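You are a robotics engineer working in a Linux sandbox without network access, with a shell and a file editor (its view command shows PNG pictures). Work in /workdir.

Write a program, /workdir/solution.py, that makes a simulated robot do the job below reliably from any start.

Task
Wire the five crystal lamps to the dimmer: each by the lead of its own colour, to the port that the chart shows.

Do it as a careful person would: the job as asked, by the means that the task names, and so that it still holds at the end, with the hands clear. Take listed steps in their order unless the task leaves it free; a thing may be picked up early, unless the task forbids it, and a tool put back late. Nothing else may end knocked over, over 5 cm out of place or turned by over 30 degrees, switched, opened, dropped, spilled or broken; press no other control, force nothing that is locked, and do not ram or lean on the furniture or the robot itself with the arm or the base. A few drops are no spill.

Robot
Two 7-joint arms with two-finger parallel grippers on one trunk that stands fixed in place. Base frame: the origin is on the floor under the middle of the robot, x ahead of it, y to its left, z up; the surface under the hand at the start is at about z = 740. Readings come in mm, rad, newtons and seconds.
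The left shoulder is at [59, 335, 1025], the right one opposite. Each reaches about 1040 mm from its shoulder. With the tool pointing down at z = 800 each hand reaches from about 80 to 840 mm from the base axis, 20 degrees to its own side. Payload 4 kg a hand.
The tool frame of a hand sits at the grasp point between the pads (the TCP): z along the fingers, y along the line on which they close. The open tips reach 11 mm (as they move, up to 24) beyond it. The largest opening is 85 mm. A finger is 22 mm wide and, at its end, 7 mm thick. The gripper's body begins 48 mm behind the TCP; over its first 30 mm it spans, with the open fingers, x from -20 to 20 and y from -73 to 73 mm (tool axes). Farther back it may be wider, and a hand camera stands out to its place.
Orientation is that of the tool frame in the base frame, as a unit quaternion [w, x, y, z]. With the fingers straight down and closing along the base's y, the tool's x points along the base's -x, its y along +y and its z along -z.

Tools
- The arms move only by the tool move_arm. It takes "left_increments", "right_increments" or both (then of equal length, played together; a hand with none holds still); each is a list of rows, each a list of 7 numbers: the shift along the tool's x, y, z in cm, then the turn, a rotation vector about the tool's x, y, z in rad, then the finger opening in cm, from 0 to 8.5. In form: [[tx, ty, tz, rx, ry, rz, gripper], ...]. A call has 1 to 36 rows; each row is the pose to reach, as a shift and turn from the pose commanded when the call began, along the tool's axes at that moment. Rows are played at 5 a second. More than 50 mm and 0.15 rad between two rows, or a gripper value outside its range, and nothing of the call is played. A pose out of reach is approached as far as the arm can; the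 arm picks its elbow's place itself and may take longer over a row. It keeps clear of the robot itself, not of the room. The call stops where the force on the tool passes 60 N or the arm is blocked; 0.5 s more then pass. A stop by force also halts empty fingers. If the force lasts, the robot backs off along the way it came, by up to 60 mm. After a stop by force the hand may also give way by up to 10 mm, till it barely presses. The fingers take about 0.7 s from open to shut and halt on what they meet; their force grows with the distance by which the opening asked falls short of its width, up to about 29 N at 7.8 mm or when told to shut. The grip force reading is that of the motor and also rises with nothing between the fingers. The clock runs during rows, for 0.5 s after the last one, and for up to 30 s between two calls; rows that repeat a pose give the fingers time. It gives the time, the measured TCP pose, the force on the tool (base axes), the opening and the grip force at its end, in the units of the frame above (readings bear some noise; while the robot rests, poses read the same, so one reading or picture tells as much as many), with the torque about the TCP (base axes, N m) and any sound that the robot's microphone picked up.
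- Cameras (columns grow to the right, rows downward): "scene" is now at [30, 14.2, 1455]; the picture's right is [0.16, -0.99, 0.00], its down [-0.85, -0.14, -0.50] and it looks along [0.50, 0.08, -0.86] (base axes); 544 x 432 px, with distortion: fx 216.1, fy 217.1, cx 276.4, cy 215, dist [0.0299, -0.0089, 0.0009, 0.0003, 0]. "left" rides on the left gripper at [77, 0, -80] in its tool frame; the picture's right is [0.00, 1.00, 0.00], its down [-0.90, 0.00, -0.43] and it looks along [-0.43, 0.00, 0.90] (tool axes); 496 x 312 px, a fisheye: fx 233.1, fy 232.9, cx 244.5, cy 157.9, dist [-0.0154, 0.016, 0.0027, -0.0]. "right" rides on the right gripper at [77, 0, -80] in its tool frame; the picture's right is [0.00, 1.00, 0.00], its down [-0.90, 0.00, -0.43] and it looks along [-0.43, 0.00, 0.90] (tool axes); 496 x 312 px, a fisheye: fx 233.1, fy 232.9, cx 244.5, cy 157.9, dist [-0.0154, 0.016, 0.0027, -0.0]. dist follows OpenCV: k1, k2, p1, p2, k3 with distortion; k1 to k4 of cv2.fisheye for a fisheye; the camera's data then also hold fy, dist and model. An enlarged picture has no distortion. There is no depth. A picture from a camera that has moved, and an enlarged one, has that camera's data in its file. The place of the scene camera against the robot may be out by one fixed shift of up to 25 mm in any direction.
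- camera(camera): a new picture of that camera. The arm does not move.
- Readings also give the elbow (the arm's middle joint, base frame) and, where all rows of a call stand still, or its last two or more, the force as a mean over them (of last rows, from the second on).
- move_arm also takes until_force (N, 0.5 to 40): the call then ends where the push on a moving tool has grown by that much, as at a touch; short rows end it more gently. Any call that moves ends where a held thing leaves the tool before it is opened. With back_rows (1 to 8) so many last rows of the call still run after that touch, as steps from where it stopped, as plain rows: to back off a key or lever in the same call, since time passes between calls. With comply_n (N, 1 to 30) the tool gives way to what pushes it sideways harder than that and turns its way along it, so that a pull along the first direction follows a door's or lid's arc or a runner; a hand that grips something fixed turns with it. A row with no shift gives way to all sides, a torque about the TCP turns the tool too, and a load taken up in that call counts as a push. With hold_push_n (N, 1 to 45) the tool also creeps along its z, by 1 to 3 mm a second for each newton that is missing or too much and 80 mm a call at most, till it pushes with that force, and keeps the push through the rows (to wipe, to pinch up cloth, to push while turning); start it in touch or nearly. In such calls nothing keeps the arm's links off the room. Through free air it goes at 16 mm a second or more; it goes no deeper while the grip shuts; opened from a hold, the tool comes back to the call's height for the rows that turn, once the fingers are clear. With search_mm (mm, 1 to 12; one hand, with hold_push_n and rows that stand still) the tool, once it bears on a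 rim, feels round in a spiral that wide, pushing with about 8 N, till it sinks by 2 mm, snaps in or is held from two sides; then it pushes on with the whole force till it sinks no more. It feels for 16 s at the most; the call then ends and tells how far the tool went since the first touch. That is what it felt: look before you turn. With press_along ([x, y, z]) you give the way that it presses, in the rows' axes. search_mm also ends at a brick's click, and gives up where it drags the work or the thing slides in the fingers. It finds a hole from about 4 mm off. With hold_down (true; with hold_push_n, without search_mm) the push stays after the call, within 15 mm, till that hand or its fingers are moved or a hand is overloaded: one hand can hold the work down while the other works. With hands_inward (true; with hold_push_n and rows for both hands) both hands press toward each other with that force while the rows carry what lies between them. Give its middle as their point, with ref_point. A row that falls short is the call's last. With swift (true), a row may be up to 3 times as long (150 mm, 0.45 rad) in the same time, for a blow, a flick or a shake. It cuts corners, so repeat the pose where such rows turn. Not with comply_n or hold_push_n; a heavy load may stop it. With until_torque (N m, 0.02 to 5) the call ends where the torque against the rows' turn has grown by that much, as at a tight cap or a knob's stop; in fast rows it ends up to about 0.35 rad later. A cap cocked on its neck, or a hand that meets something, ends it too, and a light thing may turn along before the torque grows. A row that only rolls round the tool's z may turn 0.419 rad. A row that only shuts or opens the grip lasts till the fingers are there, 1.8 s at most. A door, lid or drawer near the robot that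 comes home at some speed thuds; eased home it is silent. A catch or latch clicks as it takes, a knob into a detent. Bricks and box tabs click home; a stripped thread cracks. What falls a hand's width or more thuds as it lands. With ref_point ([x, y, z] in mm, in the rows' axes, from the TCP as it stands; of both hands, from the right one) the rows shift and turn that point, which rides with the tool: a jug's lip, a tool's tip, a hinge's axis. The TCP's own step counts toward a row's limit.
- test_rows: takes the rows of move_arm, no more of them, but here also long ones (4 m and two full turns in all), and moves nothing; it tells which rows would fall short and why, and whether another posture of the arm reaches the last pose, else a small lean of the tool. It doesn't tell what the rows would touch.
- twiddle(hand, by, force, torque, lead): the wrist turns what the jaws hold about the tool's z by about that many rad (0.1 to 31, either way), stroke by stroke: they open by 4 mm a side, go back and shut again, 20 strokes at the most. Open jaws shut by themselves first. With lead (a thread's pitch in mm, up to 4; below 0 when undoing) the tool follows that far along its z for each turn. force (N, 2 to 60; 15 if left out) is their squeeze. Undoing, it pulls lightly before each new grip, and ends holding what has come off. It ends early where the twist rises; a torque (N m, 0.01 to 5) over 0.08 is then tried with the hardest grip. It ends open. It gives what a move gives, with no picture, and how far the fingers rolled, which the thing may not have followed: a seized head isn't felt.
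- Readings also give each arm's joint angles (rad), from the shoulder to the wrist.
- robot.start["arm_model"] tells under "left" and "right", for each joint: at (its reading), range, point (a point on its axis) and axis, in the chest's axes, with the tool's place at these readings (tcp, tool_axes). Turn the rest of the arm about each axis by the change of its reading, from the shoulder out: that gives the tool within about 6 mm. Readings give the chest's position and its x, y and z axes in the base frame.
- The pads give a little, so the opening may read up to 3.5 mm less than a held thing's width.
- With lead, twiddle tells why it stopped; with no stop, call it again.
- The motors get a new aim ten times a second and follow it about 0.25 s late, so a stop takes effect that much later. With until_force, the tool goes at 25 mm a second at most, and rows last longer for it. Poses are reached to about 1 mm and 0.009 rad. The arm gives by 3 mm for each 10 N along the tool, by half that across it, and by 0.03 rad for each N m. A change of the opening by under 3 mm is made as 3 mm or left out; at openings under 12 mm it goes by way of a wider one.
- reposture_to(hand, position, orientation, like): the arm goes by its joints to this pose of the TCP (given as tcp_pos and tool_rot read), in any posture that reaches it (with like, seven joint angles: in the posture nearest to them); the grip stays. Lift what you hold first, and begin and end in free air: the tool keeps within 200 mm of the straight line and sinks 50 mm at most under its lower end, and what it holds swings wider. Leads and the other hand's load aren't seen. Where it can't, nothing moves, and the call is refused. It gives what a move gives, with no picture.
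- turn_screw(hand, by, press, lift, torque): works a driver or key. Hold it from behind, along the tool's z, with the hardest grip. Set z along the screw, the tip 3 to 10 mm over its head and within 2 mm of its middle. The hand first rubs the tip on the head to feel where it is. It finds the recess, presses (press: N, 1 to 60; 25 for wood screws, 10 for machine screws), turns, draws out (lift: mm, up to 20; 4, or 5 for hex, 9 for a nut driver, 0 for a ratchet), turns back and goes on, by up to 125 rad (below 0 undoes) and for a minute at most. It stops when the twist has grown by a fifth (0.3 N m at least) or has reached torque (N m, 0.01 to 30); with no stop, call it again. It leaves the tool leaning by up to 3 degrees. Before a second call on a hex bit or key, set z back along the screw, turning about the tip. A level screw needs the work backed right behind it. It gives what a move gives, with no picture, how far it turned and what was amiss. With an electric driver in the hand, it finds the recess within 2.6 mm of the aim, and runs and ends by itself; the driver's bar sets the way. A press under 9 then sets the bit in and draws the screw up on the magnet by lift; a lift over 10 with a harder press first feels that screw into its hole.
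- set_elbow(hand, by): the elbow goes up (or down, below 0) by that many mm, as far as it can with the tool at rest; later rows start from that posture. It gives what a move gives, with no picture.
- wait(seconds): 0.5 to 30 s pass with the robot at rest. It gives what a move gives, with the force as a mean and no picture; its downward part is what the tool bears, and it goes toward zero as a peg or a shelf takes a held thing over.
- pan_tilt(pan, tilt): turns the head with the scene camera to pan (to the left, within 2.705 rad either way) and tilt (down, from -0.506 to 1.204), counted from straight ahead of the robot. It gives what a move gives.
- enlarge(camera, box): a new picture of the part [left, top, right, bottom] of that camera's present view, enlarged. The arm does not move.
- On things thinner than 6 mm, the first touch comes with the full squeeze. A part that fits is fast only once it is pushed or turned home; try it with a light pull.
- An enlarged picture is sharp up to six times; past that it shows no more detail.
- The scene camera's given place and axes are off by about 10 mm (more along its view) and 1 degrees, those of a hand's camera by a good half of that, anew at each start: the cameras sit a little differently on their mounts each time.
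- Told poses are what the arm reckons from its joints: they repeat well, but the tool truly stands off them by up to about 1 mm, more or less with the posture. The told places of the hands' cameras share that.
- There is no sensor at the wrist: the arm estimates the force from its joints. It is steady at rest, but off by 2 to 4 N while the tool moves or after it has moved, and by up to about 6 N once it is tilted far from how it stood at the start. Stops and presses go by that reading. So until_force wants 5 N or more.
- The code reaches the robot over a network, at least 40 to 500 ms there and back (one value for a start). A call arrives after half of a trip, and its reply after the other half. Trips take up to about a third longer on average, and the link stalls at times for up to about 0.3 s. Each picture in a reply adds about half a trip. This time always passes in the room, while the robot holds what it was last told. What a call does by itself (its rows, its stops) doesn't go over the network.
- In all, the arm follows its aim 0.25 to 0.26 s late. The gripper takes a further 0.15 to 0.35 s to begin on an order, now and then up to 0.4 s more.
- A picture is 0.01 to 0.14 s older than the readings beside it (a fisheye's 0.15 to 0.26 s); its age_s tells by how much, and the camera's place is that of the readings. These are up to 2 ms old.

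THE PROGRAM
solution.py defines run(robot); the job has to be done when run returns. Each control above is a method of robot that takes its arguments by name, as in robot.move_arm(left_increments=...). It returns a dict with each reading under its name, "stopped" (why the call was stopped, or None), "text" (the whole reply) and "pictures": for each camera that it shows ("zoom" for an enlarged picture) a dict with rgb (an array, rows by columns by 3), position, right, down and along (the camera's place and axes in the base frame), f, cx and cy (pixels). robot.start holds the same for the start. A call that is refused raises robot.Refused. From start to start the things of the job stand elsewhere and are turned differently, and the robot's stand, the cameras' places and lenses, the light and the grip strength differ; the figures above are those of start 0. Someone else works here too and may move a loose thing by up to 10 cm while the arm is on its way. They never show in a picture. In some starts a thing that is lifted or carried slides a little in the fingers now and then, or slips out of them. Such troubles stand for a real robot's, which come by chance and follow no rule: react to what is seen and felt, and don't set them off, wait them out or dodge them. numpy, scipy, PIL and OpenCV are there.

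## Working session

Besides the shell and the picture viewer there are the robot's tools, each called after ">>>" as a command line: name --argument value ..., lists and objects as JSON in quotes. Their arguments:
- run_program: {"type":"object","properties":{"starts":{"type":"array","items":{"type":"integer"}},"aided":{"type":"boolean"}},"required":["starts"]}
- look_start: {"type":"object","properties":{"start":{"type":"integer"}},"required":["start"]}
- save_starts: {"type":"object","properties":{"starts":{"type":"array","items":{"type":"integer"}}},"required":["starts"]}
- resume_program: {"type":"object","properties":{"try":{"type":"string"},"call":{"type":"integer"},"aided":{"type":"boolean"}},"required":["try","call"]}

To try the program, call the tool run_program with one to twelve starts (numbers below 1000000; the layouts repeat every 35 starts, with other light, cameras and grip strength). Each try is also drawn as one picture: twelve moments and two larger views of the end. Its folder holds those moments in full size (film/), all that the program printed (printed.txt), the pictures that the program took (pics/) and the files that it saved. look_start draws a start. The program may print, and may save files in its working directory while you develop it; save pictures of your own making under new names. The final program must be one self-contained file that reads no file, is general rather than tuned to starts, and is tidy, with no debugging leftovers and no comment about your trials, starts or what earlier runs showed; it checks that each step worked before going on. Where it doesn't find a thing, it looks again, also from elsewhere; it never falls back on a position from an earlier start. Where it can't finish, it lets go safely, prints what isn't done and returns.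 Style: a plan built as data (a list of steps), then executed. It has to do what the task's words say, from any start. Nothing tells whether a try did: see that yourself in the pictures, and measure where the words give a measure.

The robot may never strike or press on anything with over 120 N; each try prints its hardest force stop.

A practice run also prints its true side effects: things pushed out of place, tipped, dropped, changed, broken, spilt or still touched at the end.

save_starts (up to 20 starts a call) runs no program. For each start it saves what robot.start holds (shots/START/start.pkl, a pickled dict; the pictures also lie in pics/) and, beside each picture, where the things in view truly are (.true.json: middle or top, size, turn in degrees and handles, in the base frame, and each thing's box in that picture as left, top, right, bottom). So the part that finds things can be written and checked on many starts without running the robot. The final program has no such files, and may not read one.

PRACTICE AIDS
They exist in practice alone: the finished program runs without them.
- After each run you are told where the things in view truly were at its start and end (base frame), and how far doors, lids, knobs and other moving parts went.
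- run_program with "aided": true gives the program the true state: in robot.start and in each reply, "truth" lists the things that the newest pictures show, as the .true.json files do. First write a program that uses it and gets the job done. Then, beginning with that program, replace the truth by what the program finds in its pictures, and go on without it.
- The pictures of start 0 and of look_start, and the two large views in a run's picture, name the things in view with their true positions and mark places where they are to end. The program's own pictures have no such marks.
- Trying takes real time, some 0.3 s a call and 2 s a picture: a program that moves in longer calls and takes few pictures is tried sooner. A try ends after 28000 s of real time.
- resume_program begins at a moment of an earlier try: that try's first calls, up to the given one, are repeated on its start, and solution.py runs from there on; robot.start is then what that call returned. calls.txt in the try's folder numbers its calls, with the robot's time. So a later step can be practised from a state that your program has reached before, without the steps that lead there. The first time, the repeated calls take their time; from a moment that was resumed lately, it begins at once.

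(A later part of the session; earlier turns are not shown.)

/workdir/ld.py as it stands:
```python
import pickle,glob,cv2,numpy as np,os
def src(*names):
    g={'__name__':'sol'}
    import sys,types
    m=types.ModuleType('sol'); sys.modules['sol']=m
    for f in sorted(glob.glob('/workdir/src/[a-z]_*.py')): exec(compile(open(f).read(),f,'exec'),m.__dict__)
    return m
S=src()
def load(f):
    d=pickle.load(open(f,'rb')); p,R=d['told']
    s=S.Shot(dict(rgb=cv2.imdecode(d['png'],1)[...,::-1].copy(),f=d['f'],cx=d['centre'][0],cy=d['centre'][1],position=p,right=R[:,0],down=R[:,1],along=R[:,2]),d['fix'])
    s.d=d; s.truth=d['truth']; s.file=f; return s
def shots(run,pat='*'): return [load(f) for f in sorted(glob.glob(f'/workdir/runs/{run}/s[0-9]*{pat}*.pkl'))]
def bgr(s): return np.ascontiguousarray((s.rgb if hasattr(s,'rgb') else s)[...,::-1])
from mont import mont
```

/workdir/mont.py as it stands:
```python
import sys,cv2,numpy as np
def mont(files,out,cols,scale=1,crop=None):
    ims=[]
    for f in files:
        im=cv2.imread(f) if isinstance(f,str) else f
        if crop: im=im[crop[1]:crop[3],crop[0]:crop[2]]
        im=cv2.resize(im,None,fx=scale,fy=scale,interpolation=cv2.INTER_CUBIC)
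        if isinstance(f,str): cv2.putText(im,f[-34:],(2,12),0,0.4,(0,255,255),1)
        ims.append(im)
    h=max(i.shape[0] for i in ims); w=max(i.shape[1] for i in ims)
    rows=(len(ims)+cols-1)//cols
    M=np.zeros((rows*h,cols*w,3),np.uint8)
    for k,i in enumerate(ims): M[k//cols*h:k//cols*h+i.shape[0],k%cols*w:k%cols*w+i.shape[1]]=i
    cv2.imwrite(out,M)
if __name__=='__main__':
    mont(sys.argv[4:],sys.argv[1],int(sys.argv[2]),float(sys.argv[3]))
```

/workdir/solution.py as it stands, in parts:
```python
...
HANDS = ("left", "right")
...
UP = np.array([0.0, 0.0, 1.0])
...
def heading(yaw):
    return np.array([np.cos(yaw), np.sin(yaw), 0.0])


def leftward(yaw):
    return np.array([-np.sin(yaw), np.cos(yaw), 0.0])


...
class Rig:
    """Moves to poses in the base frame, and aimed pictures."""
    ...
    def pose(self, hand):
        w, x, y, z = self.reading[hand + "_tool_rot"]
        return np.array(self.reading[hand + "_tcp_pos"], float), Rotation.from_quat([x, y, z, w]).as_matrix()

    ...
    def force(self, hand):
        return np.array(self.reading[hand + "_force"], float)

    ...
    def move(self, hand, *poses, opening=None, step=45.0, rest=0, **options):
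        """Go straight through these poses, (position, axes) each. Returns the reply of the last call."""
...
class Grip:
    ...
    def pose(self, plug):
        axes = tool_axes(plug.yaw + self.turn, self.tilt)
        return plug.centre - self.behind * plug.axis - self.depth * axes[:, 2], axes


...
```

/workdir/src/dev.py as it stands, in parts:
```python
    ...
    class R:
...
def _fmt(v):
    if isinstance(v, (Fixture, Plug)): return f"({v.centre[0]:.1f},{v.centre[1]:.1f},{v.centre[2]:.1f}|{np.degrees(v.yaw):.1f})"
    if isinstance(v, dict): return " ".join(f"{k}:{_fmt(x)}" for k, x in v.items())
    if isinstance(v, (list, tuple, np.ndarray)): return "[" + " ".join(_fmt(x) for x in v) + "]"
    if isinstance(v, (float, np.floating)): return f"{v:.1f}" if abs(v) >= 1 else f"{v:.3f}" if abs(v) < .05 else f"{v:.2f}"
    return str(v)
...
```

>>> run_program --starts '[0,1,2,3]' --aided true

```text
start 0: the program ran to its end; ended at 776 s after 732 calls; force stops 0; side effects: none; picture: runs/008_start0/film.png
truly, at the start (base frame, mm): orange lead middle [346.0, 239.0, 743.0]; orange plug middle [484.0, 248.0, 747.0], turned -111.0 degrees; orange plug middle [459.0, 140.0, 747.0], turned -109.0 degrees; white lead middle [374.0, -249.0, 743.0]; white plug middle [519.0, -234.0, 747.0], turned -108.0 degrees; white plug middle [483.0, -345.0, 747.0], turned -108.0 degrees; purple lead middle [319.0, -78.0, 742.0]; purple plug middle [429.0, 16.0, 747.0], turned -74.0 degrees; purple plug middle [462.0, -87.0, 747.0], turned -74.0 degrees; blue lead middle [398.0, 357.0, 744.0]; blue plug middle [539.0, 410.0, 747.0], turned -91.0 degrees; blue plug middle [522.0, 296.0, 747.0], turned -90.0 degrees; green lead middle [408.0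, -81.0, 743.0]; green plug middle [530.0, -2.0, 747.0], turned -81.0 degrees; green plug middle [548.0, -117.0, 747.0], turned -81.0 degrees; selenite lamp middle [659.0, 248.0, 840.0], turned -85.0 degrees
truly, at the end (base frame, mm): orange lead middle [392.0, 91.0, 746.0]; orange plug middle [521.0, 57.0, 747.0], turned 85.0 degrees; orange plug middle [527.0, 106.0, 747.0], turned 77.0 degrees; white lead middle [376.0, -198.0, 743.0]; white plug middle [519.0, -237.0, 747.0], turned -116.0 degrees; white plug middle [476.0, -263.0, 747.0], turned -104.0 degrees; purple lead middle [496.0, -5.0, 755.0]; purple plug middle [616.0, 108.0, 769.0], turned -95.0 degrees; purple plug middle [624.0, -129.0, 770.0], turned -101.0 degrees; blue lead middle [393.0, 133.0, 745.0]; blue plug middle [447.0, 276.0, 747.0], turned -39.0 degrees; blue plug middle [522.0, 183.0, 748.0], turned -59.0 degrees; green lead middle [442.0, -6.0, 745.0]; green plug middle [533.0, -10.0, 751.0], turned -109.0 degrees; green plug middle [560.0, -128.0, 747.0], turned -121.0 degrees; thumb nut middle [382.0, -585.0, 756.0], turned -90.0 degrees
['the orange lead in port 2', 'the orange lead in its lamp', 'the blue lead in port 3', 'the blue lead in its lamp', 'the white lead in port 4', 'the white lead in its lamp', 'the green lead in port 5', 'the green lead in its lamp'] 775.8 732

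start 1: the program ran to its end; ended at 832 s after 684 calls; force stops 0; side effects: none; picture: runs/008_start1/film.png
truly, at the start (base frame, mm): orange lead middle [454.0, 234.0, 743.0]; orange plug middle [596.0, 264.0, 747.0], turned -102.0 degrees; orange plug middle [573.0, 151.0, 747.0], turned -102.0 degrees; white lead middle [515.0, -126.0, 743.0]; white plug middle [659.0, -142.0, 747.0], turned -120.0 degrees; white plug middle [602.0, -242.0, 747.0], turned -120.0 degrees; purple lead middle [457.0, -86.0, 743.0]; purple plug middle [542.0, 34.0, 747.0], turned -62.0 degrees; purple plug middle [602.0, -72.0, 747.0], turned -61.0 degrees; blue lead middle [535.0, 441.0, 743.0]; blue plug middle [680.0, 444.0, 747.0], turned -112.0 degrees; blue plug middle [636.0, 336.0, 747.0], turned -112.0 degrees; green lead middle [485.0, 36.0, 743.0]; green plug middle [626.0, 92.0, 747.0], turned -89.0 degrees; green plug middle [609.0, -27.0, 747.0], turned -89.0 degrees; selenite lamp middle [755.0, 190.0, 840.0], turned -94.0 degrees
truly, at the end (base frame, mm): orange lead middle [485.0, 208.0, 743.0]; orange plug middle [615.0, 278.0, 747.0], turned -82.0 degrees; orange plug middle [621.0, 152.0, 747.0], turned -90.0 degrees; white lead middle [534.0, -99.0, 749.0]; white plug middle [639.0, -153.0, 757.0], turned 173.0 degrees; white plug middle [594.0, -232.0, 747.0], turned -140.0 degrees; purple lead middle [589.0, -19.0, 755.0]; purple plug middle [680.0, 99.0, 769.0], turned -111.0 degrees; purple plug middle [735.0, -140.0, 770.0], turned -96.0 degrees; blue lead middle [460.0, 258.0, 743.0]; blue plug middle [596.0, 293.0, 747.0], turned -88.0 degrees; blue plug middle [591.0, 225.0, 747.0], turned -88.0 degrees; green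 lead middle [489.0, 74.0, 743.0]; green plug middle [639.0, 100.0, 747.0], turned -90.0 degrees; green plug middle [602.0, 10.0, 747.0], turned -93.0 degrees; thumb nut middle [482.0, -585.0, 756.0], turned -90.0 degrees
['the orange lead in port 2', 'the orange lead in its lamp', 'the blue lead in port 3', 'the blue lead in its lamp', 'the white lead in port 4', 'the white lead in its lamp', 'the green lead in port 5', 'the green lead in its lamp'] 830.8 684

start 2: the program ran to its end; ended at 974 s after 622 calls; force stops 4, the hardest at 132 N; side effects: dimmer was pushed out of place; picture: runs/008_start2/film.png
truly, at the start (base frame, mm): orange lead middle [448.0, 101.0, 745.0]; orange plug middle [560.0, 195.0, 747.0], turned -75.0 degrees; orange plug middle [593.0, 83.0, 747.0], turned -75.0 degrees; white lead middle [365.0, -216.0, 742.0]; white plug middle [452.0, -100.0, 747.0], turned -60.0 degrees; white plug middle [509.0, -200.0, 747.0], turned -60.0 degrees; purple lead middle [379.0, 17.0, 744.0]; purple plug middle [506.0, 90.0, 747.0], turned -81.0 degrees; purple plug middle [517.0, -24.0, 747.0], turned -83.0 degrees; blue lead middle [477.0, 424.0, 743.0]; blue plug middle [588.0, 518.0, 747.0], turned -73.0 degrees; blue plug middle [621.0, 407.0, 747.0], turned -73.0 degrees; green lead middle [440.0, 125.0, 743.0]; green plug middle [583.0, 152.0, 747.0], turned -103.0 degrees; green plug middle [557.0, 39.0, 747.0], turned -103.0 degrees; agate lamp middle [724.0, -210.0, 822.0], turned -90.0 degrees
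truly, at the end (base frame, mm): orange lead middle [387.0, 466.0, 817.0]; orange plug middle [549.0, 430.0, 769.0], turned -102.0 degrees; orange plug middle [401.0, 405.0, 769.0], turned -133.0 degrees; white lead middle [409.0, 435.0, 759.0]; white plug middle [354.0, 351.0, 769.0], turned -133.0 degrees; white plug middle [575.0, 371.0, 747.0], turned -131.0 degrees; purple lead middle [372.0, 285.0, 757.0]; purple plug middle [425.0, 431.0, 770.0], turned -131.0 degrees; purple plug middle [494.0, 97.0, 747.0], turned -139.0 degrees; blue lead middle [324.0, 426.0, 731.0]; blue plug middle [483.0, 520.0, 747.0], turned -58.0 degrees; blue plug middle [400.0, 395.0, 747.0], turned -57.0 degrees; green lead middle [381.0, 263.0, 756.0]; green plug middle [390.0, 469.0, 756.0], turned -32.0 degrees; green plug middle [529.0, 89.0, 747.0], turned -134.0 degrees; thumb nut middle [432.0, -535.0, 756.0], turned -90.0 degrees
['the purple lead in its lamp', 'the blue lead in port 3', 'the blue lead in its lamp', 'the green lead in port 5', 'the green lead in its lamp'] 971.9 622

start 3: the program ran to its end; ended at 1059 s after 764 calls; force stops 0; side effects: none; picture: runs/008_start3/film.png
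truly, at the start (base frame, mm): orange lead middle [347.0, 81.0, 743.0]; orange plug middle [477.0, 153.0, 747.0], turned -81.0 degrees; orange plug middle [482.0, 41.0, 747.0], turned -86.0 degrees; white lead middle [306.0, -366.0, 743.0]; white plug middle [451.0, -352.0, 747.0], turned -108.0 degrees; white plug middle [414.0, -463.0, 747.0], turned -108.0 degrees; purple lead middle [390.0, -74.0, 743.0]; purple plug middle [534.0, -87.0, 747.0], turned -118.0 degrees; purple plug middle [479.0, -189.0, 747.0], turned -118.0 degrees; blue lead middle [265.0, 173.0, 741.0]; blue plug middle [409.0, 181.0, 747.0], turned -110.0 degrees; blue plug middle [369.0, 72.0, 747.0], turned -111.0 degrees; green lead middle [307.0, -23.0, 744.0]; green plug middle [434.0, -14.0, 747.0], turned -112.0 degrees; green plug middle [430.0, -119.0, 747.0], turned -116.0 degrees; agate lamp middle [605.0, -360.0, 822.0], turned -92.0 degrees
truly, at the end (base frame, mm): orange lead middle [401.0, -75.0, 752.0]; orange plug middle [423.0, 59.0, 747.0], turned -127.0 degrees; orange plug middle [394.0, -8.0, 750.0], turned -114.0 degrees; white lead middle [327.0, -333.0, 743.0]; white plug middle [484.0, -314.0, 747.0], turned -93.0 degrees; white plug middle [416.0, -445.0, 747.0], turned -123.0 degrees; purple lead middle [439.0, -106.0, 746.0]; purple plug middle [584.0, 9.0, 769.0], turned -82.0 degrees; purple plug middle [525.0, -271.0, 747.0], turned -125.0 degrees; blue lead middle [368.0, -40.0, 744.0]; blue plug middle [430.0, 151.0, 747.0], turned -25.0 degrees; blue plug middle [514.0, -149.0, 747.0], turned -93.0 degrees; green lead middle [339.0, -165.0, 764.0]; green plug middle [381.0, -375.0, 747.0], turned 22.0 degrees; green plug middle [420.0, 5.0, 748.0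], turned -89.0 degrees; end ball middle [364.0, 500.0, 758.0], turned -90.0 degrees
['the purple lead in its lamp', 'the orange lead in port 2', 'the orange lead in its lamp', 'the blue lead in port 3', 'the blue lead in its lamp', 'the white lead in port 4', 'the white lead in its lamp'] 1057.8 764
```

```bash
cd /workdir; head -48 runs/008_start0/log.txt | cut -c1-230; echo; grep -h TROUBLE runs/008_*/log.txt | cut -d' ' -f5- | sed -E 's/(purple|orange|blue|white|green)/X/; s/port [0-9]/port/' | cut -c1-90 | sort | uniq -c
```

```text
c7 s3 t6 survey (595.4,31.9,770.0|-7.0) purple:(631.4,-138.1,770.0|-9.2) orange:(613.4,381.9,770.0|-13.8) blue:(583.4,-263.1,770.0|-2.3) white:(579.4,238.9,770.0|5.7) green:(639.4,-377.1,770.0|-4.6)
c24 s12 t28 cal left 40 0.27 [2.7 7.4 10.2 0.012 -0.014 -0.002] (605.7,37.7,770.0|-8.4)
c43 s20 t53 cal right 40 0.10 [4.3 2.1 5.0 -0.001 -0.005 -0.016] (606.2,38.7,770.0|-7.9)
c48 s23 t57 head [-4.3 -4.8 6.3 0.005 -0.003 0.008] purple:(641.2,-132.3,770.0|-10.3) orange:(628.2,390.7,770.0|-13.8) blue:(591.2,-255.3,770.0|-3.4) white:(593.2,245.7,770.0|5.7) green:(647.2,-370.3,770.0|-4.6)
c54 s27 t64 pick purple right head (464.2,-89.3,747.0|15.0) fine (463.1,-86.8,747.0|16.4) 0.94 [T [-1.1 0.08 0.000] -0.36 90]
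c57 s27 t68  shut 13.3 [1.9 -3.4 1.1] [0.49 -0.06 -0.028]
c61 s29 t71  hole 28.0 [-2.1 1.4 0.000] [-10.3 -10.3] [T [[amethyst lamp [703.0 -143.0 827.0] -10.0]]]
c64 s30 t74   standoff 13.3 [1.5 -0.50 -0.60] [0.34 0.68 -0.43] [T [-1.8 0.51 0.000] 0.31 90]
c65 s30 t76   push the purple lead in its lamp 0 22 False stopped in row 11  [-6.0 0.54 -0.43] [-2.5 -1.4 -1.6] 13.3
c67 s31 t78   standoff 13.3 [1.8 -1.5 -1.4] [0.34 -0.62 0.07] [T [-0.62 -0.30 0.000] 0.31 91]
c68 s31 t81   push the purple lead in its lamp 0 30 True None [2.2 -0.81 0.27] [-18.9 -1.5 5.8] 13.6
c69 s31 t82   unloaded [-18.7 -1.5 5.7]
c79 s35 t94 pick purple right head (436.2,36.7,747.0|45.0) fine (436.7,35.8,747.0|42.0) 0.93 [T [-1.1 -0.14 0.000] 0.013 90]
c82 s35 t97  shut 13.6 [2.6 -2.1 0.30] [0.18 0.49 0.07]
c86 s37 t101  port -28.0 [[1 [0.09 0.028 0.000]]]
c89 s38 t103   standoff 13.6 [-0.30 -0.80 -0.10] [-0.09 0.50 -0.13] [T [-0.58 0.18 0.000] 0.91 90]
c90 s38 t106   push the purple lead in port 1 0 22 True None [3.6 0.49 -1.3] [-14.9 -5.7 1.8] 13.6
c91 s38 t108   unloaded [-14.6 -5.6 1.5]
c101 s42 t120 pick green right head (532.3,-3.3,747.0|7.5) fine (530.7,-1.9,747.0|9.5) 0.92 [T [-0.71 -0.021 0.000] -0.48 90]
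c104 s42 t124  shut 13.6 [2.1 0.000 0.60] [-0.28 -0.43 0.27]
c108 s44 t127  port 28.0 [[4 [1.1 1.8 0.000]] [5 [0.53 1.8 0.000]]]
c111 s45 t129   standoff 13.6 [-0.40 -1.3 0.20] [-0.20 -0.59 -0.23] [T [-0.12 -0.95 -1.0] -0.09 90]
c112 s45 t133   push the green lead in port 5 0 22 False None [5.9 -2.7 -2.9] [-9.6 -3.4 -0.20] 13.6
c116 s46 t136   standoff 13.6 [1.6 -0.80 -0.70] [0.50 0.21 -0.43] [T [-0.26 0.036 0.000] 0.91 93]
c117 s46 t139   push the green lead in port 5 0 30 False None [5.2 -1.4 -1.8] [-11.1 -4.4 0.20] 13.6
c120 s47 t141   standoff 13.6 [7.2 1.8 -11.7] [0.70 1.0 -0.13] [T [-0.40 1.0 2.0] -0.09 85]
c121 s47 t145   push the green lead in port 5 2.5 22 False None [7.3 -4.8 0.87] [-8.9 -4.9 -4.1] 13.6
c124 s48 t147   standoff 13.6 [0.000 -2.1 -0.90] [0.40 -0.09 0.17] [T [-0.26 0.036 -3.0] -2.1 82]
c125 s48 t150   push the green lead in port 5 -2.5 22 False None [5.8 1.1 -1.3] [-11.4 -1.4 2.0] 13.6
c132 s48 t158 TROUBLE the green lead in port 5 did not go home
c140 s52 t168 pick green right head (518.8,-3.4,747.0|0.0) fine (517.2,-1.8,747.0|-0.8) 0.90 [T [-1.2 -0.21 1.0] -0.20 84]
c143 s52 t172  shut 13.6 [1.0 -0.70 0.60] [-0.63 0.08 0.27]
c158 s57 t184 TROUBLE the socket for the green lead in port 5 is not where it was seen
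c165 s61 t194 pick green right head (518.8,-7.4,747.0|0.0) fine (516.9,-5.0,747.0|-0.3) 0.89 [T [-0.85 -0.95 3.0] -1.7 79]
c169 s61 t200  shut 13.3 [1.9 -2.1 -0.60] [-0.11 1.2 0.47]
c184 s66 t213 TROUBLE the socket for the green lead in port 5 is not where it was seen
c190 s70 t221 pick green right head (518.8,-5.4,747.0|0.0) fine (517.4,-4.2,747.0|-0.8) 0.89 [T [-1.4 -0.84 3.0] -6.2 79]
c193 s70 t225  shut 13.3 [0.80 0.000 1.1] [0.036 -0.25 0.67]
c208 s75 t238 TROUBLE the socket for the green lead in port 5 is not where it was seen
c215 s79 t247 pick green left head (522.8,-5.4,747.0|-7.5) fine (516.8,-4.5,747.0|-3.3) 0.88 [T [0.17 0.52 3.0] -10.7 77]
c218 s79 t250  shut 13.6 [-1.8 1.6 0.80] [0.33 -0.42 0.77]
c234 s84 t264 TROUBLE the socket for the green lead in port 5 is not where it was seen
c240 s88 t271 pick green left head (532.8,-5.4,747.0|-15.0) fine (529.5,-4.0,747.0|-14.8) 0.87 [T [-2.2 -1.6 4.0] -11.2 71]
c243 s88 t275  shut 13.6 [0.70 1.8 0.80] [0.21 -1.4 -0.028]
c259 s93 t289 TROUBLE the socket for the green lead in port 5 is not where it was seen
c267 s97 t298 pick orange left head (458.8,140.6,747.0|-15.0) fine (458.5,140.4,747.0|-19.5) 0.94 [T [0.56 -0.18 0.000] 0.49 90]
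c270 s97 t302  shut 13.6 [0.40 1.9 0.10] [-0.32 -0.009 0.57]
c274 s99 t305  port 28.0 [[3 [5.6 -6.7 0.000]] [2 [2.9 -6.5 0.000]]]

     10 the X lead in its lamp did not go home
      5 the X lead in port did not go home
      1 the X plug is not where it was seen
      1 the X plug was not gripped cleanly
      1 the left hand fell short of its pose
      1 the left hand was stopped: stopped in row 1 (left hand): the force on the tool passed its 
      3 the left hand was stopped: stopped in row 2 (left hand): the force on the tool passed its 
      1 the right hand fell short of its pose
     65 the socket for the X lead in port is not where it was seen
```

```bash
cd /workdir && grep -n "push\|TROUBLE" runs/008_start2/log.txt | cut -c1-200 | head -40; grep -n -i "stop" runs/008_start2/calls.txt | cut -c1-200 | head -20; tail -3 runs/008_start2/calls.txt | cut -c1-300
```

```text
9:c62 s30 t98   push the purple lead in port 1 0 22 False stopped in row 11  [-3.6 -0.30 -0.23] [6.1 1.5 -2.4] 13.3
11:c66 s31 t105   push the purple lead in port 1 0 30 True None [1.1 -0.44 -0.33] [-20.7 1.8 4.9] 13.3
17:c87 s38 t136   push the purple lead in its lamp 0 22 False stopped in row 11  [-7.5 2.1 0.07] [-0.60 -0.10 -1.3] 13.6
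19:c90 s39 t142   push the purple lead in its lamp 0 30 False None [1.7 1.3 -2.0] [-19.6 -1.7 1.8] 13.6
21:c94 s40 t148   push the purple lead in its lamp 2.5 22 False stopped in row 11  [-6.1 -0.032 -1.1] [-0.90 0.20 0.10] 13.6
23:c97 s41 t153   push the purple lead in its lamp -2.5 22 False stopped in row 11  [-6.0 0.47 0.97] [-1.4 0.50 0.90] 13.6
24:c105 s41 t164 TROUBLE the purple lead in its lamp did not go home
29:c122 s48 t192   push the purple lead in its lamp 0 22 False None [2.0 0.63 -2.7] [-18.1 -1.3 1.8] 13.6
31:c126 s49 t199   push the purple lead in its lamp 0 30 False None [6.8 2.5 -2.6] [-11.3 -1.0 -0.30] 13.3
33:c130 s50 t206   push the purple lead in its lamp 2.5 22 False None [6.7 0.11 0.37] [-13.0 -3.5 4.8] 13.3
35:c134 s51 t213   push the purple lead in its lamp -2.5 22 False None [6.7 0.81 -0.93] [-10.0 -2.2 3.0] 13.3
36:c141 s51 t225 TROUBLE the purple lead in its lamp did not go home
41:c159 s58 t253   push the purple lead in its lamp 0 22 False None [5.2 1.6 -3.0] [-10.8 -0.30 0.000] 13.6
43:c163 s59 t260   push the purple lead in its lamp 0 30 False None [6.3 3.3 -1.8] [-13.0 -0.80 1.5] 13.6
45:c167 s60 t266   push the purple lead in its lamp 2.5 22 False None [6.4 0.80 0.57] [-14.7 -2.4 6.6] 13.6
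47:c171 s61 t273   push the purple lead in its lamp -2.5 22 False None [8.1 0.52 -1.7] [-10.2 -2.7 1.8] 13.6
48:c178 s61 t283 TROUBLE the purple lead in its lamp did not go home
53:c195 s68 t309   push the purple lead in its lamp 0 22 False None [4.0 2.1 -3.5] [-15.0 -1.4 1.7] 13.6
55:c199 s69 t316   push the purple lead in its lamp 0 30 False None [5.9 1.6 -0.63] [-11.7 -0.10 2.7] 13.6
57:c203 s70 t323   push the purple lead in its lamp 2.5 22 False None [6.0 0.22 -0.23] [-15.7 -3.9 5.7] 13.6
59:c207 s71 t330   push the purple lead in its lamp -2.5 22 False None [8.1 -0.17 -1.8] [-8.1 -3.2 1.5] 13.6
60:c214 s71 t340 TROUBLE the purple lead in its lamp did not go home
65:c233 s78 t370   push the purple lead in its lamp 0 22 False None [5.0 0.89 -0.43] [-16.3 -1.7 3.8] 13.6
67:c237 s79 t376   push the purple lead in its lamp 0 30 False None [5.4 0.99 -0.23] [-16.5 -2.9 4.6] 13.6
69:c241 s80 t383   push the purple lead in its lamp 2.5 22 False None [4.7 0.99 -2.8] [-13.4 -1.6 1.3] 13.6
71:c245 s81 t390   push the purple lead in its lamp -2.5 22 False None [5.7 1.2 0.27] [-15.2 -1.5 3.7] 13.6
72:c252 s81 t401 TROUBLE the purple lead in its lamp did not go home
77:c270 s88 t428   push the green lead in port 5 0 22 False None [4.6 -3.1 -0.13] [-13.4 -1.0 2.1] 13.6
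79:c275 s89 t436   push the green lead in port 5 0 30 False None [5.3 -1.6 -1.0] [-11.6 2.0 0.50] 13.6
81:c279 s90 t443   push the green lead in port 5 2.5 22 False None [4.3 -4.8 0.87] [-12.2 0.20 2.6] 13.6
83:c283 s91 t450   push the green lead in port 5 -2.5 22 False None [7.7 -0.96 0.37] [-9.3 3.5 0.60] 13.6
84:c291 s91 t462 TROUBLE the green lead in port 5 did not go home
87:c317 s100 t499 TROUBLE the socket for the green lead in port 5 is not where it was seen
90:c343 s109 t539 TROUBLE the socket for the green lead in port 5 is not where it was seen
93:c369 s118 t576 TROUBLE the socket for the green lead in port 5 is not where it was seen
96:c393 s127 t610 TROUBLE the socket for the green lead in port 5 is not where it was seen
99:c419 s136 t648 TROUBLE the socket for the green lead in port 5 is not where it was seen
104:c436 s143 t676   push the orange lead in port 2 0 22 True None [5.1 -0.034 -0.53] [-14.3 2.4 0.90] 13.6
110:c458 s150 t709   push the orange lead in its lamp 0 22 False stopped in row 10  [-8.0 -0.65 -1.0] [-2.4 2.1 -1.2] 13.6
112:c461 s151 t714   push the orange lead in its lamp 0 30 True None [1.0 -0.020 0.37] [-26.3 1.0 8.3] 13.6
620 972.3 s enlarge
621 972.9 s enlarge
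622 973.5 s enlarge
```

```bash
cd /workdir && for s in 0 1 3; do echo start $s; grep "push" runs/008_start$s/log.txt | sed 's/ the / /; s/lead in //; s/stopped in row/S/' | cut -d' ' -f1,7- | head -12; done; echo; sed -n '113,150p' runs/008_start2/log.txt | grep -v "shut\|standoff" | cut -c1-170
```

```text
start 0
c65 purple its lamp 0 22 False S 11  [-6.0 0.54 -0.43] [-2.5 -1.4 -1.6] 13.3
c68 purple its lamp 0 30 True None [2.2 -0.81 0.27] [-18.9 -1.5 5.8] 13.6
c90 purple port 1 0 22 True None [3.6 0.49 -1.3] [-14.9 -5.7 1.8] 13.6
c112 green port 5 0 22 False None [5.9 -2.7 -2.9] [-9.6 -3.4 -0.20] 13.6
c117 green port 5 0 30 False None [5.2 -1.4 -1.8] [-11.1 -4.4 0.20] 13.6
c121 green port 5 2.5 22 False None [7.3 -4.8 0.87] [-8.9 -4.9 -4.1] 13.6
c125 green port 5 -2.5 22 False None [5.8 1.1 -1.3] [-11.4 -1.4 2.0] 13.6
c278 orange port 2 0 22 False None [6.1 1.3 -2.8] [-11.0 5.0 -0.90] 13.6
c282 orange port 2 0 30 False None [4.6 0.78 -2.8] [-15.9 8.4 1.7] 13.6
c286 orange port 2 2.5 22 False None [6.3 -1.1 -1.8] [-11.0 3.1 1.6] 13.6
c290 orange port 2 -2.5 22 False None [9.1 2.7 -2.2] [-5.1 6.7 0.70] 13.6
start 1
c61 purple its lamp 0 22 True S 13  [0.64 1.5 -0.73] [2.3 2.9 -1.5] 13.4
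c83 purple port 1 0 22 True S 13  [3.0 0.50 0.37] [0.40 -0.30 -0.80] 13.4
c105 green port 5 0 22 False None [2.8 0.24 -2.6] [-15.5 1.1 2.7] 13.4
start 3
c61 purple port 1 0 22 True S 13  [1.8 0.97 -0.43] [-1.0 -0.50 1.2] 13.6
c83 purple its lamp 0 22 False S 13  [-1.3 0.80 -2.7] [3.0 0.70 -4.4] 13.6
c87 purple its lamp 0 30 False None [2.2 -0.80 -4.4] [-15.6 -2.8 -0.70] 13.6
c91 purple its lamp 2.5 22 False None [6.5 0.08 -4.0] [-7.9 -2.4 -1.7] 13.6
c95 purple its lamp -2.5 22 False None [6.5 0.28 -0.73] [-10.1 -2.6 3.7] 13.2
c121 purple its lamp 0 22 False None [4.8 0.32 -1.8] [-13.5 -0.20 2.5] 13.6
c125 purple its lamp 0 30 False None [5.1 -0.30 -2.8] [-12.1 -2.0 1.1] 13.2
c129 purple its lamp 2.5 22 False None [6.7 -0.66 -5.0] [-8.6 -1.3 -3.0] 13.2
c133 purple its lamp -2.5 22 False None [4.1 -0.46 -1.1] [-15.6 -2.4 6.0] 13.2
c157 purple its lamp 0 22 False None [5.7 0.98 -3.2] [-8.0 0.20 1.3] 13.6
c161 purple its lamp 0 30 False None [5.7 0.18 -3.9] [-9.6 0.10 -0.70] 13.6
c165 purple its lamp 2.5 22 False None [6.9 -0.07 -1.9] [-11.9 -1.2 1.7] 13.6

c462 s151 t716   unloaded [-26.0 1.1 8.2]
c472 s155 t732 pick white right head (455.5,-98.2,747.0|30.0) fine (451.9,-99.3,747.0|29.6) 0.92 [T [-0.26 -0.61 0.000] 0.41 90]
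c479 s157 t742  port -28.0 [[4 [7.0 2.2 0.000]] [3 [5.8 1.8 0.000]]]
c484 s158 t751   push the white lead in port 4 0 22 True stopped in row 13  [5.1 -0.83 -0.63] [5.6 2.8 -1.6] 13.6
c485 s158 t752   unloaded [3.8 2.2 -0.30]
c495 s162 t770 pick white left head (532.5,-212.0,747.0|-45.0) fine (529.9,-213.9,747.0|-48.4) 0.92 [T [-1.3 -0.09 0.000] 0.37 90]
c503 s164 t783  hole -28.0 [1.0 1.7 0.000] [16.0 16.0] [T [[selenite lamp [741.0 278.0 840.0] 16.0]]]
c507 s165 t791   push the white lead in its lamp 0 22 True None [1.4 -0.44 0.57] [-20.4 -0.30 4.9] 13.3
c508 s165 t792   unloaded [-20.4 -0.30 4.9]
c518 s169 t807 pick blue left head (602.5,402.0,747.0|22.5) fine (620.3,407.3,747.0|16.3) 0.66 [T [0.64 -0.45 0.000] 0.66 90]
c527 s171 t820  port 28.0 [[5 [6.6 1.3 0.000]] [3 [2.6 0.038 0.000]]]
c534 s172 t831   push the blue lead in port 3 0 22 False None [-0.88 -4.0 -1.9] [-19.0 9.0 3.6] 13.6
c538 s173 t838   push the blue lead in port 3 0 30 False None [1.8 -2.2 -1.6] [-19.9 2.7 4.6] 13.6
c542 s174 t845   push the blue lead in port 3 2.5 22 False None [2.3 -4.0 -1.8] [-15.5 -1.1 1.6] 13.6
c546 s175 t852   push the blue lead in port 3 -2.5 22 False None [4.1 -0.95 -0.83] [-13.9 2.4 1.5] 13.6
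c555 s175 t865 TROUBLE the blue lead in port 3 did not go home
c563 s179 t874 pick blue left head (523.1,384.0,747.0|15.0) fine (534.9,390.3,747.0|12.5) 0.64 [T [0.07 -0.37 0.000] -1.5 90]
c575 s180 t895 TROUBLE the left hand fell short of its pose
c583 s184 t905 pick blue left head (395.1,390.0,747.0|37.5) fine (397.7,394.5,747.0|31.5) 0.85 [T [2.2 -0.75 0.000] 1.5 88]
c585 s184 t913 TROUBLE the left hand was stopped: stopped in row 2 (left hand): the force on the tool passed its limit at 80 N (the readings are from after the stop); the
c593 s188 t922 pick blue left head (397.1,390.0,747.0|37.5) fine (397.8,394.2,747.0|31.5) 0.85 [T [2.3 -0.52 0.000] 1.5 88]
c595 s188 t931 TROUBLE the left hand was stopped: stopped in row 2 (left hand): the force on the tool passed its limit at 114 N (the readings are from after the stop); th
c603 s192 t940 pick blue left head (397.1,390.0,747.0|37.5) fine (397.9,394.0,747.0|31.8) 0.85 [T [2.3 -0.30 0.000] 1.2 88]
c605 s192 t949 TROUBLE the left hand was stopped: stopped in row 2 (left hand): the force on the tool passed its limit at 132 N (the readings are from after the stop); th
c613 s196 t958 pick blue left head (397.1,390.0,747.0|37.5) fine (397.7,394.0,747.0|31.5) 0.85 [T [2.5 -0.37 0.000] 1.5 88]
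c616 s196 t967 TROUBLE the left hand was stopped: stopped in row 1 (left hand): the force on the tool passed its limit at 73 N (the readings are from after the stop); the
```

View /workdir/runs/008_start2/film.png

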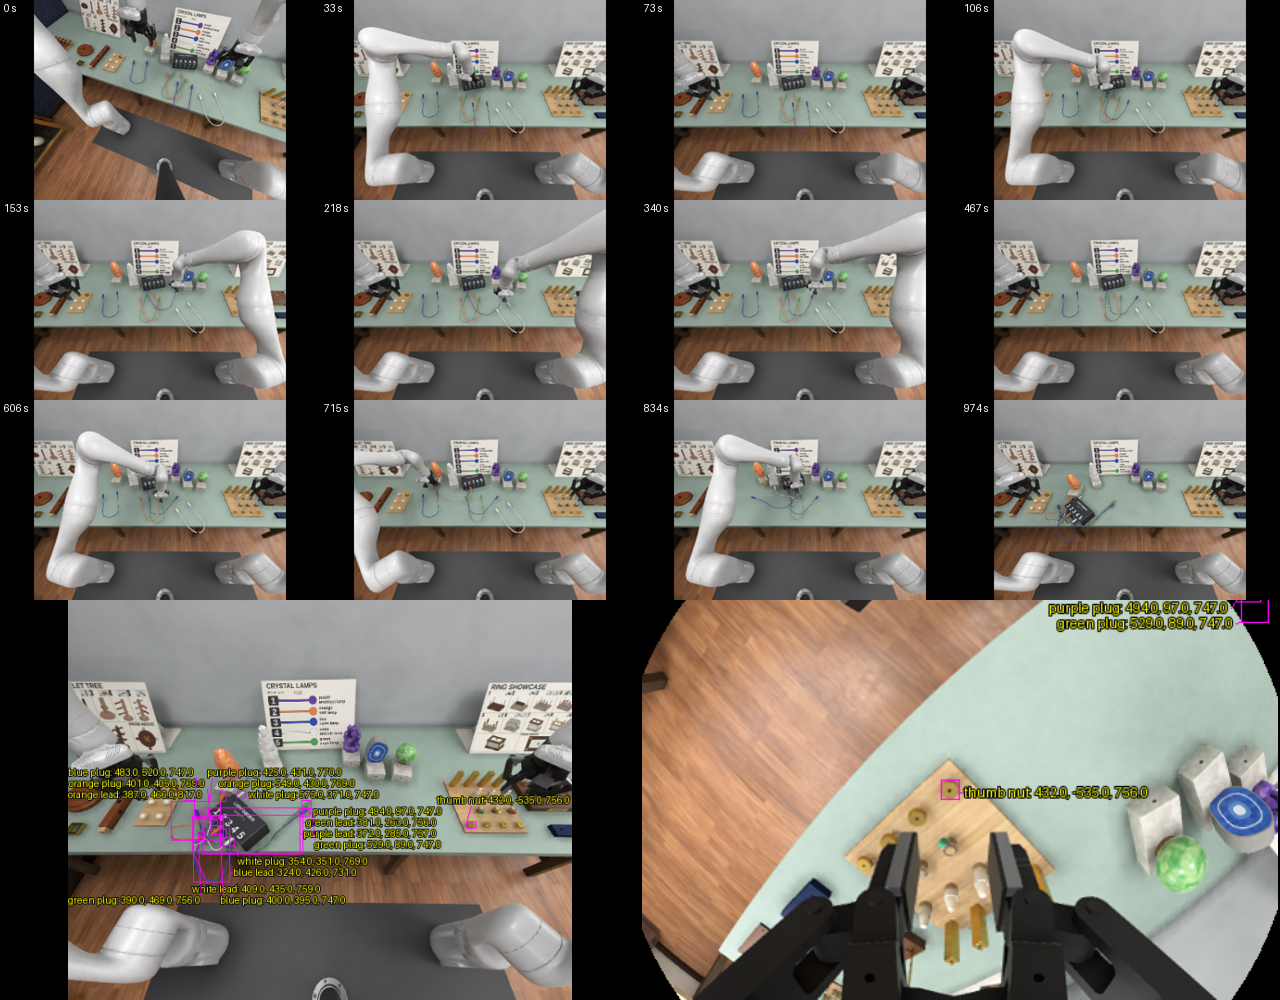

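```bash
cd /workdir && sed -n '13,48p' runs/008_start2/log.txt | grep -v "shut" | sed 's/the purple lead in its lamp//; s/stopped in row/S/' | cut -c1-150; python3 - <<'E'
from ld import *
L=shots('008_start2'); I=[s for s in L if 36<=int(os.path.basename(s.file)[1:4])<=51 and s.d['camera']!='scene']
ims=[]
for s in I:
    im=cv2.resize(bgr(s),None,fx=420/s.rgb.shape[0],fy=420/s.rgb.shape[0]); cv2.putText(im,os.path.basename(s.file)[:12],(2,14),0,.5,(0,255,255)); ims.append(im)
mont(ims,'v/a.png',5,.8)
E
```

```text
c76 s35 t120 pick purple right head (533.7,-33.9,747.0|-15.0) fine (529.9,-34.5,747.0|-20.5) 0.93 [T [0.31 -0.44 0.000] 0.55 90]
c83 s37 t129  hole 28.0 [0.72 -1.9 0.000] [-3.4 -3.1] [T [[amethyst lamp [751.0 -107.0 827.0] -3.0]]]
c86 s38 t133   standoff 13.3 [-0.80 0.000 -1.0] [0.17 1.3 0.57] [T [0.65 1.7 0.000] 0.09 90]
c87 s38 t136   push  0 22 False S 11  [-7.5 2.1 0.07] [-0.60 -0.10 -1.3] 13.6
c89 s39 t138   standoff 13.6 [-0.40 -0.40 0.000] [0.07 -1.1 0.17] [T [0.81 -1.3 0.000] -0.91 95]
c90 s39 t142   push  0 30 False None [1.7 1.3 -2.0] [-19.6 -1.7 1.8] 13.6
c93 s40 t145   standoff 13.6 [0.10 0.60 0.20] [0.57 -1.1 -0.23] [T [-0.19 -1.4 2.0] -0.91 96]
c94 s40 t148   push  2.5 22 False S 11  [-6.1 -0.032 -1.1] [-0.90 0.20 0.10] 13.6
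c96 s41 t150   standoff 13.6 [0.70 0.10 -1.0] [0.07 -0.87 1.2] [T [-0.19 -1.4 -1.0] -0.91 98]
c97 s41 t153   push  -2.5 22 False S 11  [-6.0 0.47 0.97] [-1.4 0.50 0.90] 13.6
c105 s41 t164 TROUBLE  did not go home
c111 s45 t174 pick purple right head (585.7,-81.9,747.0|-15.0) fine (581.0,-82.4,747.0|-16.5) 0.93 [T [0.13 -0.59 0.000] 0.50 90]
c118 s47 t184  hole 28.0 [1.3 -4.8 0.000] [-3.1 -1.0] [T [[amethyst lamp [753.0 -109.0 827.0] -1.0]]]
c121 s48 t188   standoff 13.6 [0.40 0.90 0.60] [0.22 0.27 0.67] [T [-0.51 -0.38 -1.0] 0.031 90]
c122 s48 t192   push  0 22 False None [2.0 0.63 -2.7] [-18.1 -1.3 1.8] 13.6
c125 s49 t195   standoff 13.6 [-0.10 -0.10 -0.10] [0.019 -0.035 0.27] [T [-1.5 -0.40 0.000] 1.0 100]
c126 s49 t199   push  0 30 False None [6.8 2.5 -2.6] [-11.3 -1.0 -0.30] 13.3
c129 s50 t202   standoff 13.3 [0.10 -0.20 -0.40] [0.22 0.17 0.17] [T [-2.5 -0.42 3.0] 2.0 107]
c130 s50 t206   push  2.5 22 False None [6.7 0.11 0.37] [-13.0 -3.5 4.8] 13.3
c133 s51 t208   standoff 13.3 [0.40 -1.5 -1.1] [-0.18 -0.035 0.07] [T [-2.5 -0.42 -2.0] 1.0 107]
c134 s51 t213   push  -2.5 22 False None [6.7 0.81 -0.93] [-10.0 -2.2 3.0] 13.3
c141 s51 t225 TROUBLE  did not go home
c148 s55 t236 pick purple right head (583.7,-129.9,747.0|-30.0) fine (579.9,-129.7,747.0|-30.1) 0.93 [T [0.76 -1.1 0.000] 0.06 90]
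c155 s57 t245  hole -28.0 [10.9 -2.5 0.000] [-1.0 -0.69] [T [[agate lamp [724.0 -210.0 822.0] 0.000]]]
c158 s58 t249   standoff 13.6 [0.70 0.20 -0.60] [-0.71 -0.19 0.07] [T [0.56 -0.68 0.000] -0.31 90]
c159 s58 t253   push  0 22 False None [5.2 1.6 -3.0] [-10.8 -0.30 0.000] 13.6
c162 s59 t256   standoff 13.6 [0.40 0.10 0.30] [0.49 0.31 0.57] [T [0.55 0.32 1.0] 0.69 98]
c163 s59 t260   push  0 30 False None [6.3 3.3 -1.8] [-13.0 -0.80 1.5] 13.6
c166 s60 t262   standoff 13.6 [-0.10 0.60 -0.80] [0.29 -0.09 -0.028] [T [-0.45 0.31 3.0] 0.69 101]
c167 s60 t266   push  2.5 22 False None [6.4 0.80 0.57] [-14.7 -2.4 6.6] 13.6
c170 s61 t269   standoff 13.6 [0.50 -0.20 1.2] [0.09 0.71 0.67] [T [-0.45 0.31 -1.0] 0.69 101]
c171 s61 t273   push  -2.5 22 False None [8.1 0.52 -1.7] [-10.2 -2.7 1.8] 13.6
c178 s61 t283 TROUBLE  did not go home
```

View /workdir/v/a.png

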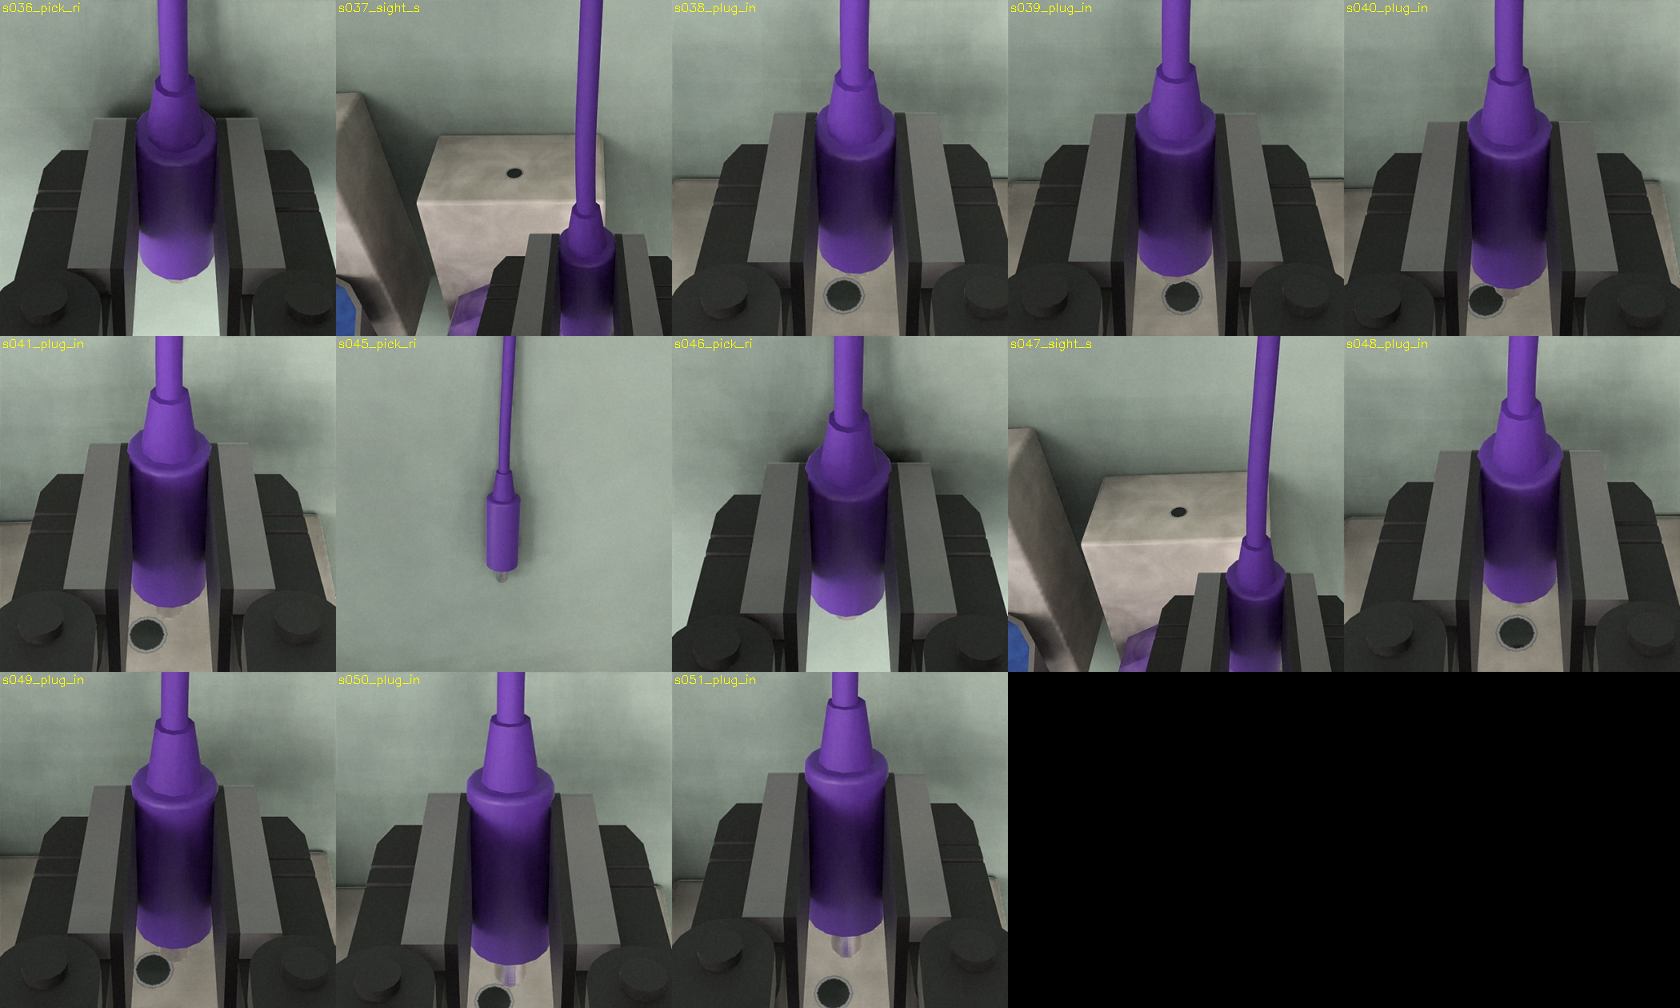

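```bash
cd /workdir && sed -n '119,123p' runs/008_start2/calls.txt | cut -c1-160; cat > x_head.py <<'E'
class X:
    def __init__(s, robot, hand):
        s.r = robot; s.h = hand
        s.rig = Rig.__new__(Rig); g = s.rig; g.robot = robot; g.reading = robot.start
        g.aim = {h: g.pose(h) for h in HANDS}; g.opening = {h: 0 if h == hand else 30 for h in HANDS}
        s.p0, s.R = g.pose(hand); y = s.R[:, 1]; s.yaw = np.arctan2(-y[0], y[1]); s.F = np.array([heading(s.yaw), leftward(s.yaw), UP])
    def to(s, a, l=0, u=0, tag="", pitch=0, **k):
        r = s.rig.move(s.h, (s.p0 + np.array([a - s.off, l, u]) @ s.F, s.R @ Rotation.from_rotvec([0, -pitch, 0]).as_matrix()), **k)
        e = s.F @ (s.rig.pose(s.h)[0] - s.p0) + [s.off, 0, 0]; f = s.F @ s.rig.force(s.h)
        w = np.degrees(Rotation.from_matrix(s.R.T @ s.rig.pose(s.h)[1]).as_rotvec())
        print(tag, _fmt([float(a), float(l), float(u)]), "at", _fmt(e), "F", _fmt(f), "pitch %.1f" % -w[1], "SNAP" if "snap" in r["text"] else "", "S" if r["stopped"] else "")
        s.snap = "snap" in r["text"]
        return e, f
    def tr(s, colour):
        r = s.r.enlarge(camera=s.h, box=[200, 150, 300, 260])
        for t in r["truth"]:
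            if "lamp" in t["name"] or "dimmer" in t["name"] or (t["name"] == colour + " plug" and t["centre"][2] > 760): print("   ", t["name"], t["centre"], t["yaw"], t.get("tilt"))
    off = -18
E
cat > x.sh <<'E'
#!/bin/bash
cd /workdir; cat src/[a-z]_*.py src/dev.py x_head.py - > solution.py
E
chmod +x x.sh; ./x.sh <<'E'
def run(robot):
    x = X(robot, "right"); x.tr("purple"); l = u = 0
    for a in [-10, -8, -6, -4, -2, 0, 2, 4, 6, 8, 10, 12, 14, 16]:
        e, f = x.to(a, l, u, rest=1)
        if x.snap: break
        l -= .6 * e[1]; u -= .8 * e[2] - (.4 if f[0] < -4 else 0)
    x.tr("purple")
E
```

```text
119 186.3 s move_arm
120 187.9 s move_arm
121 188.3 s enlarge
122 192.0 s move_arm
123 193.5 s move_arm
```

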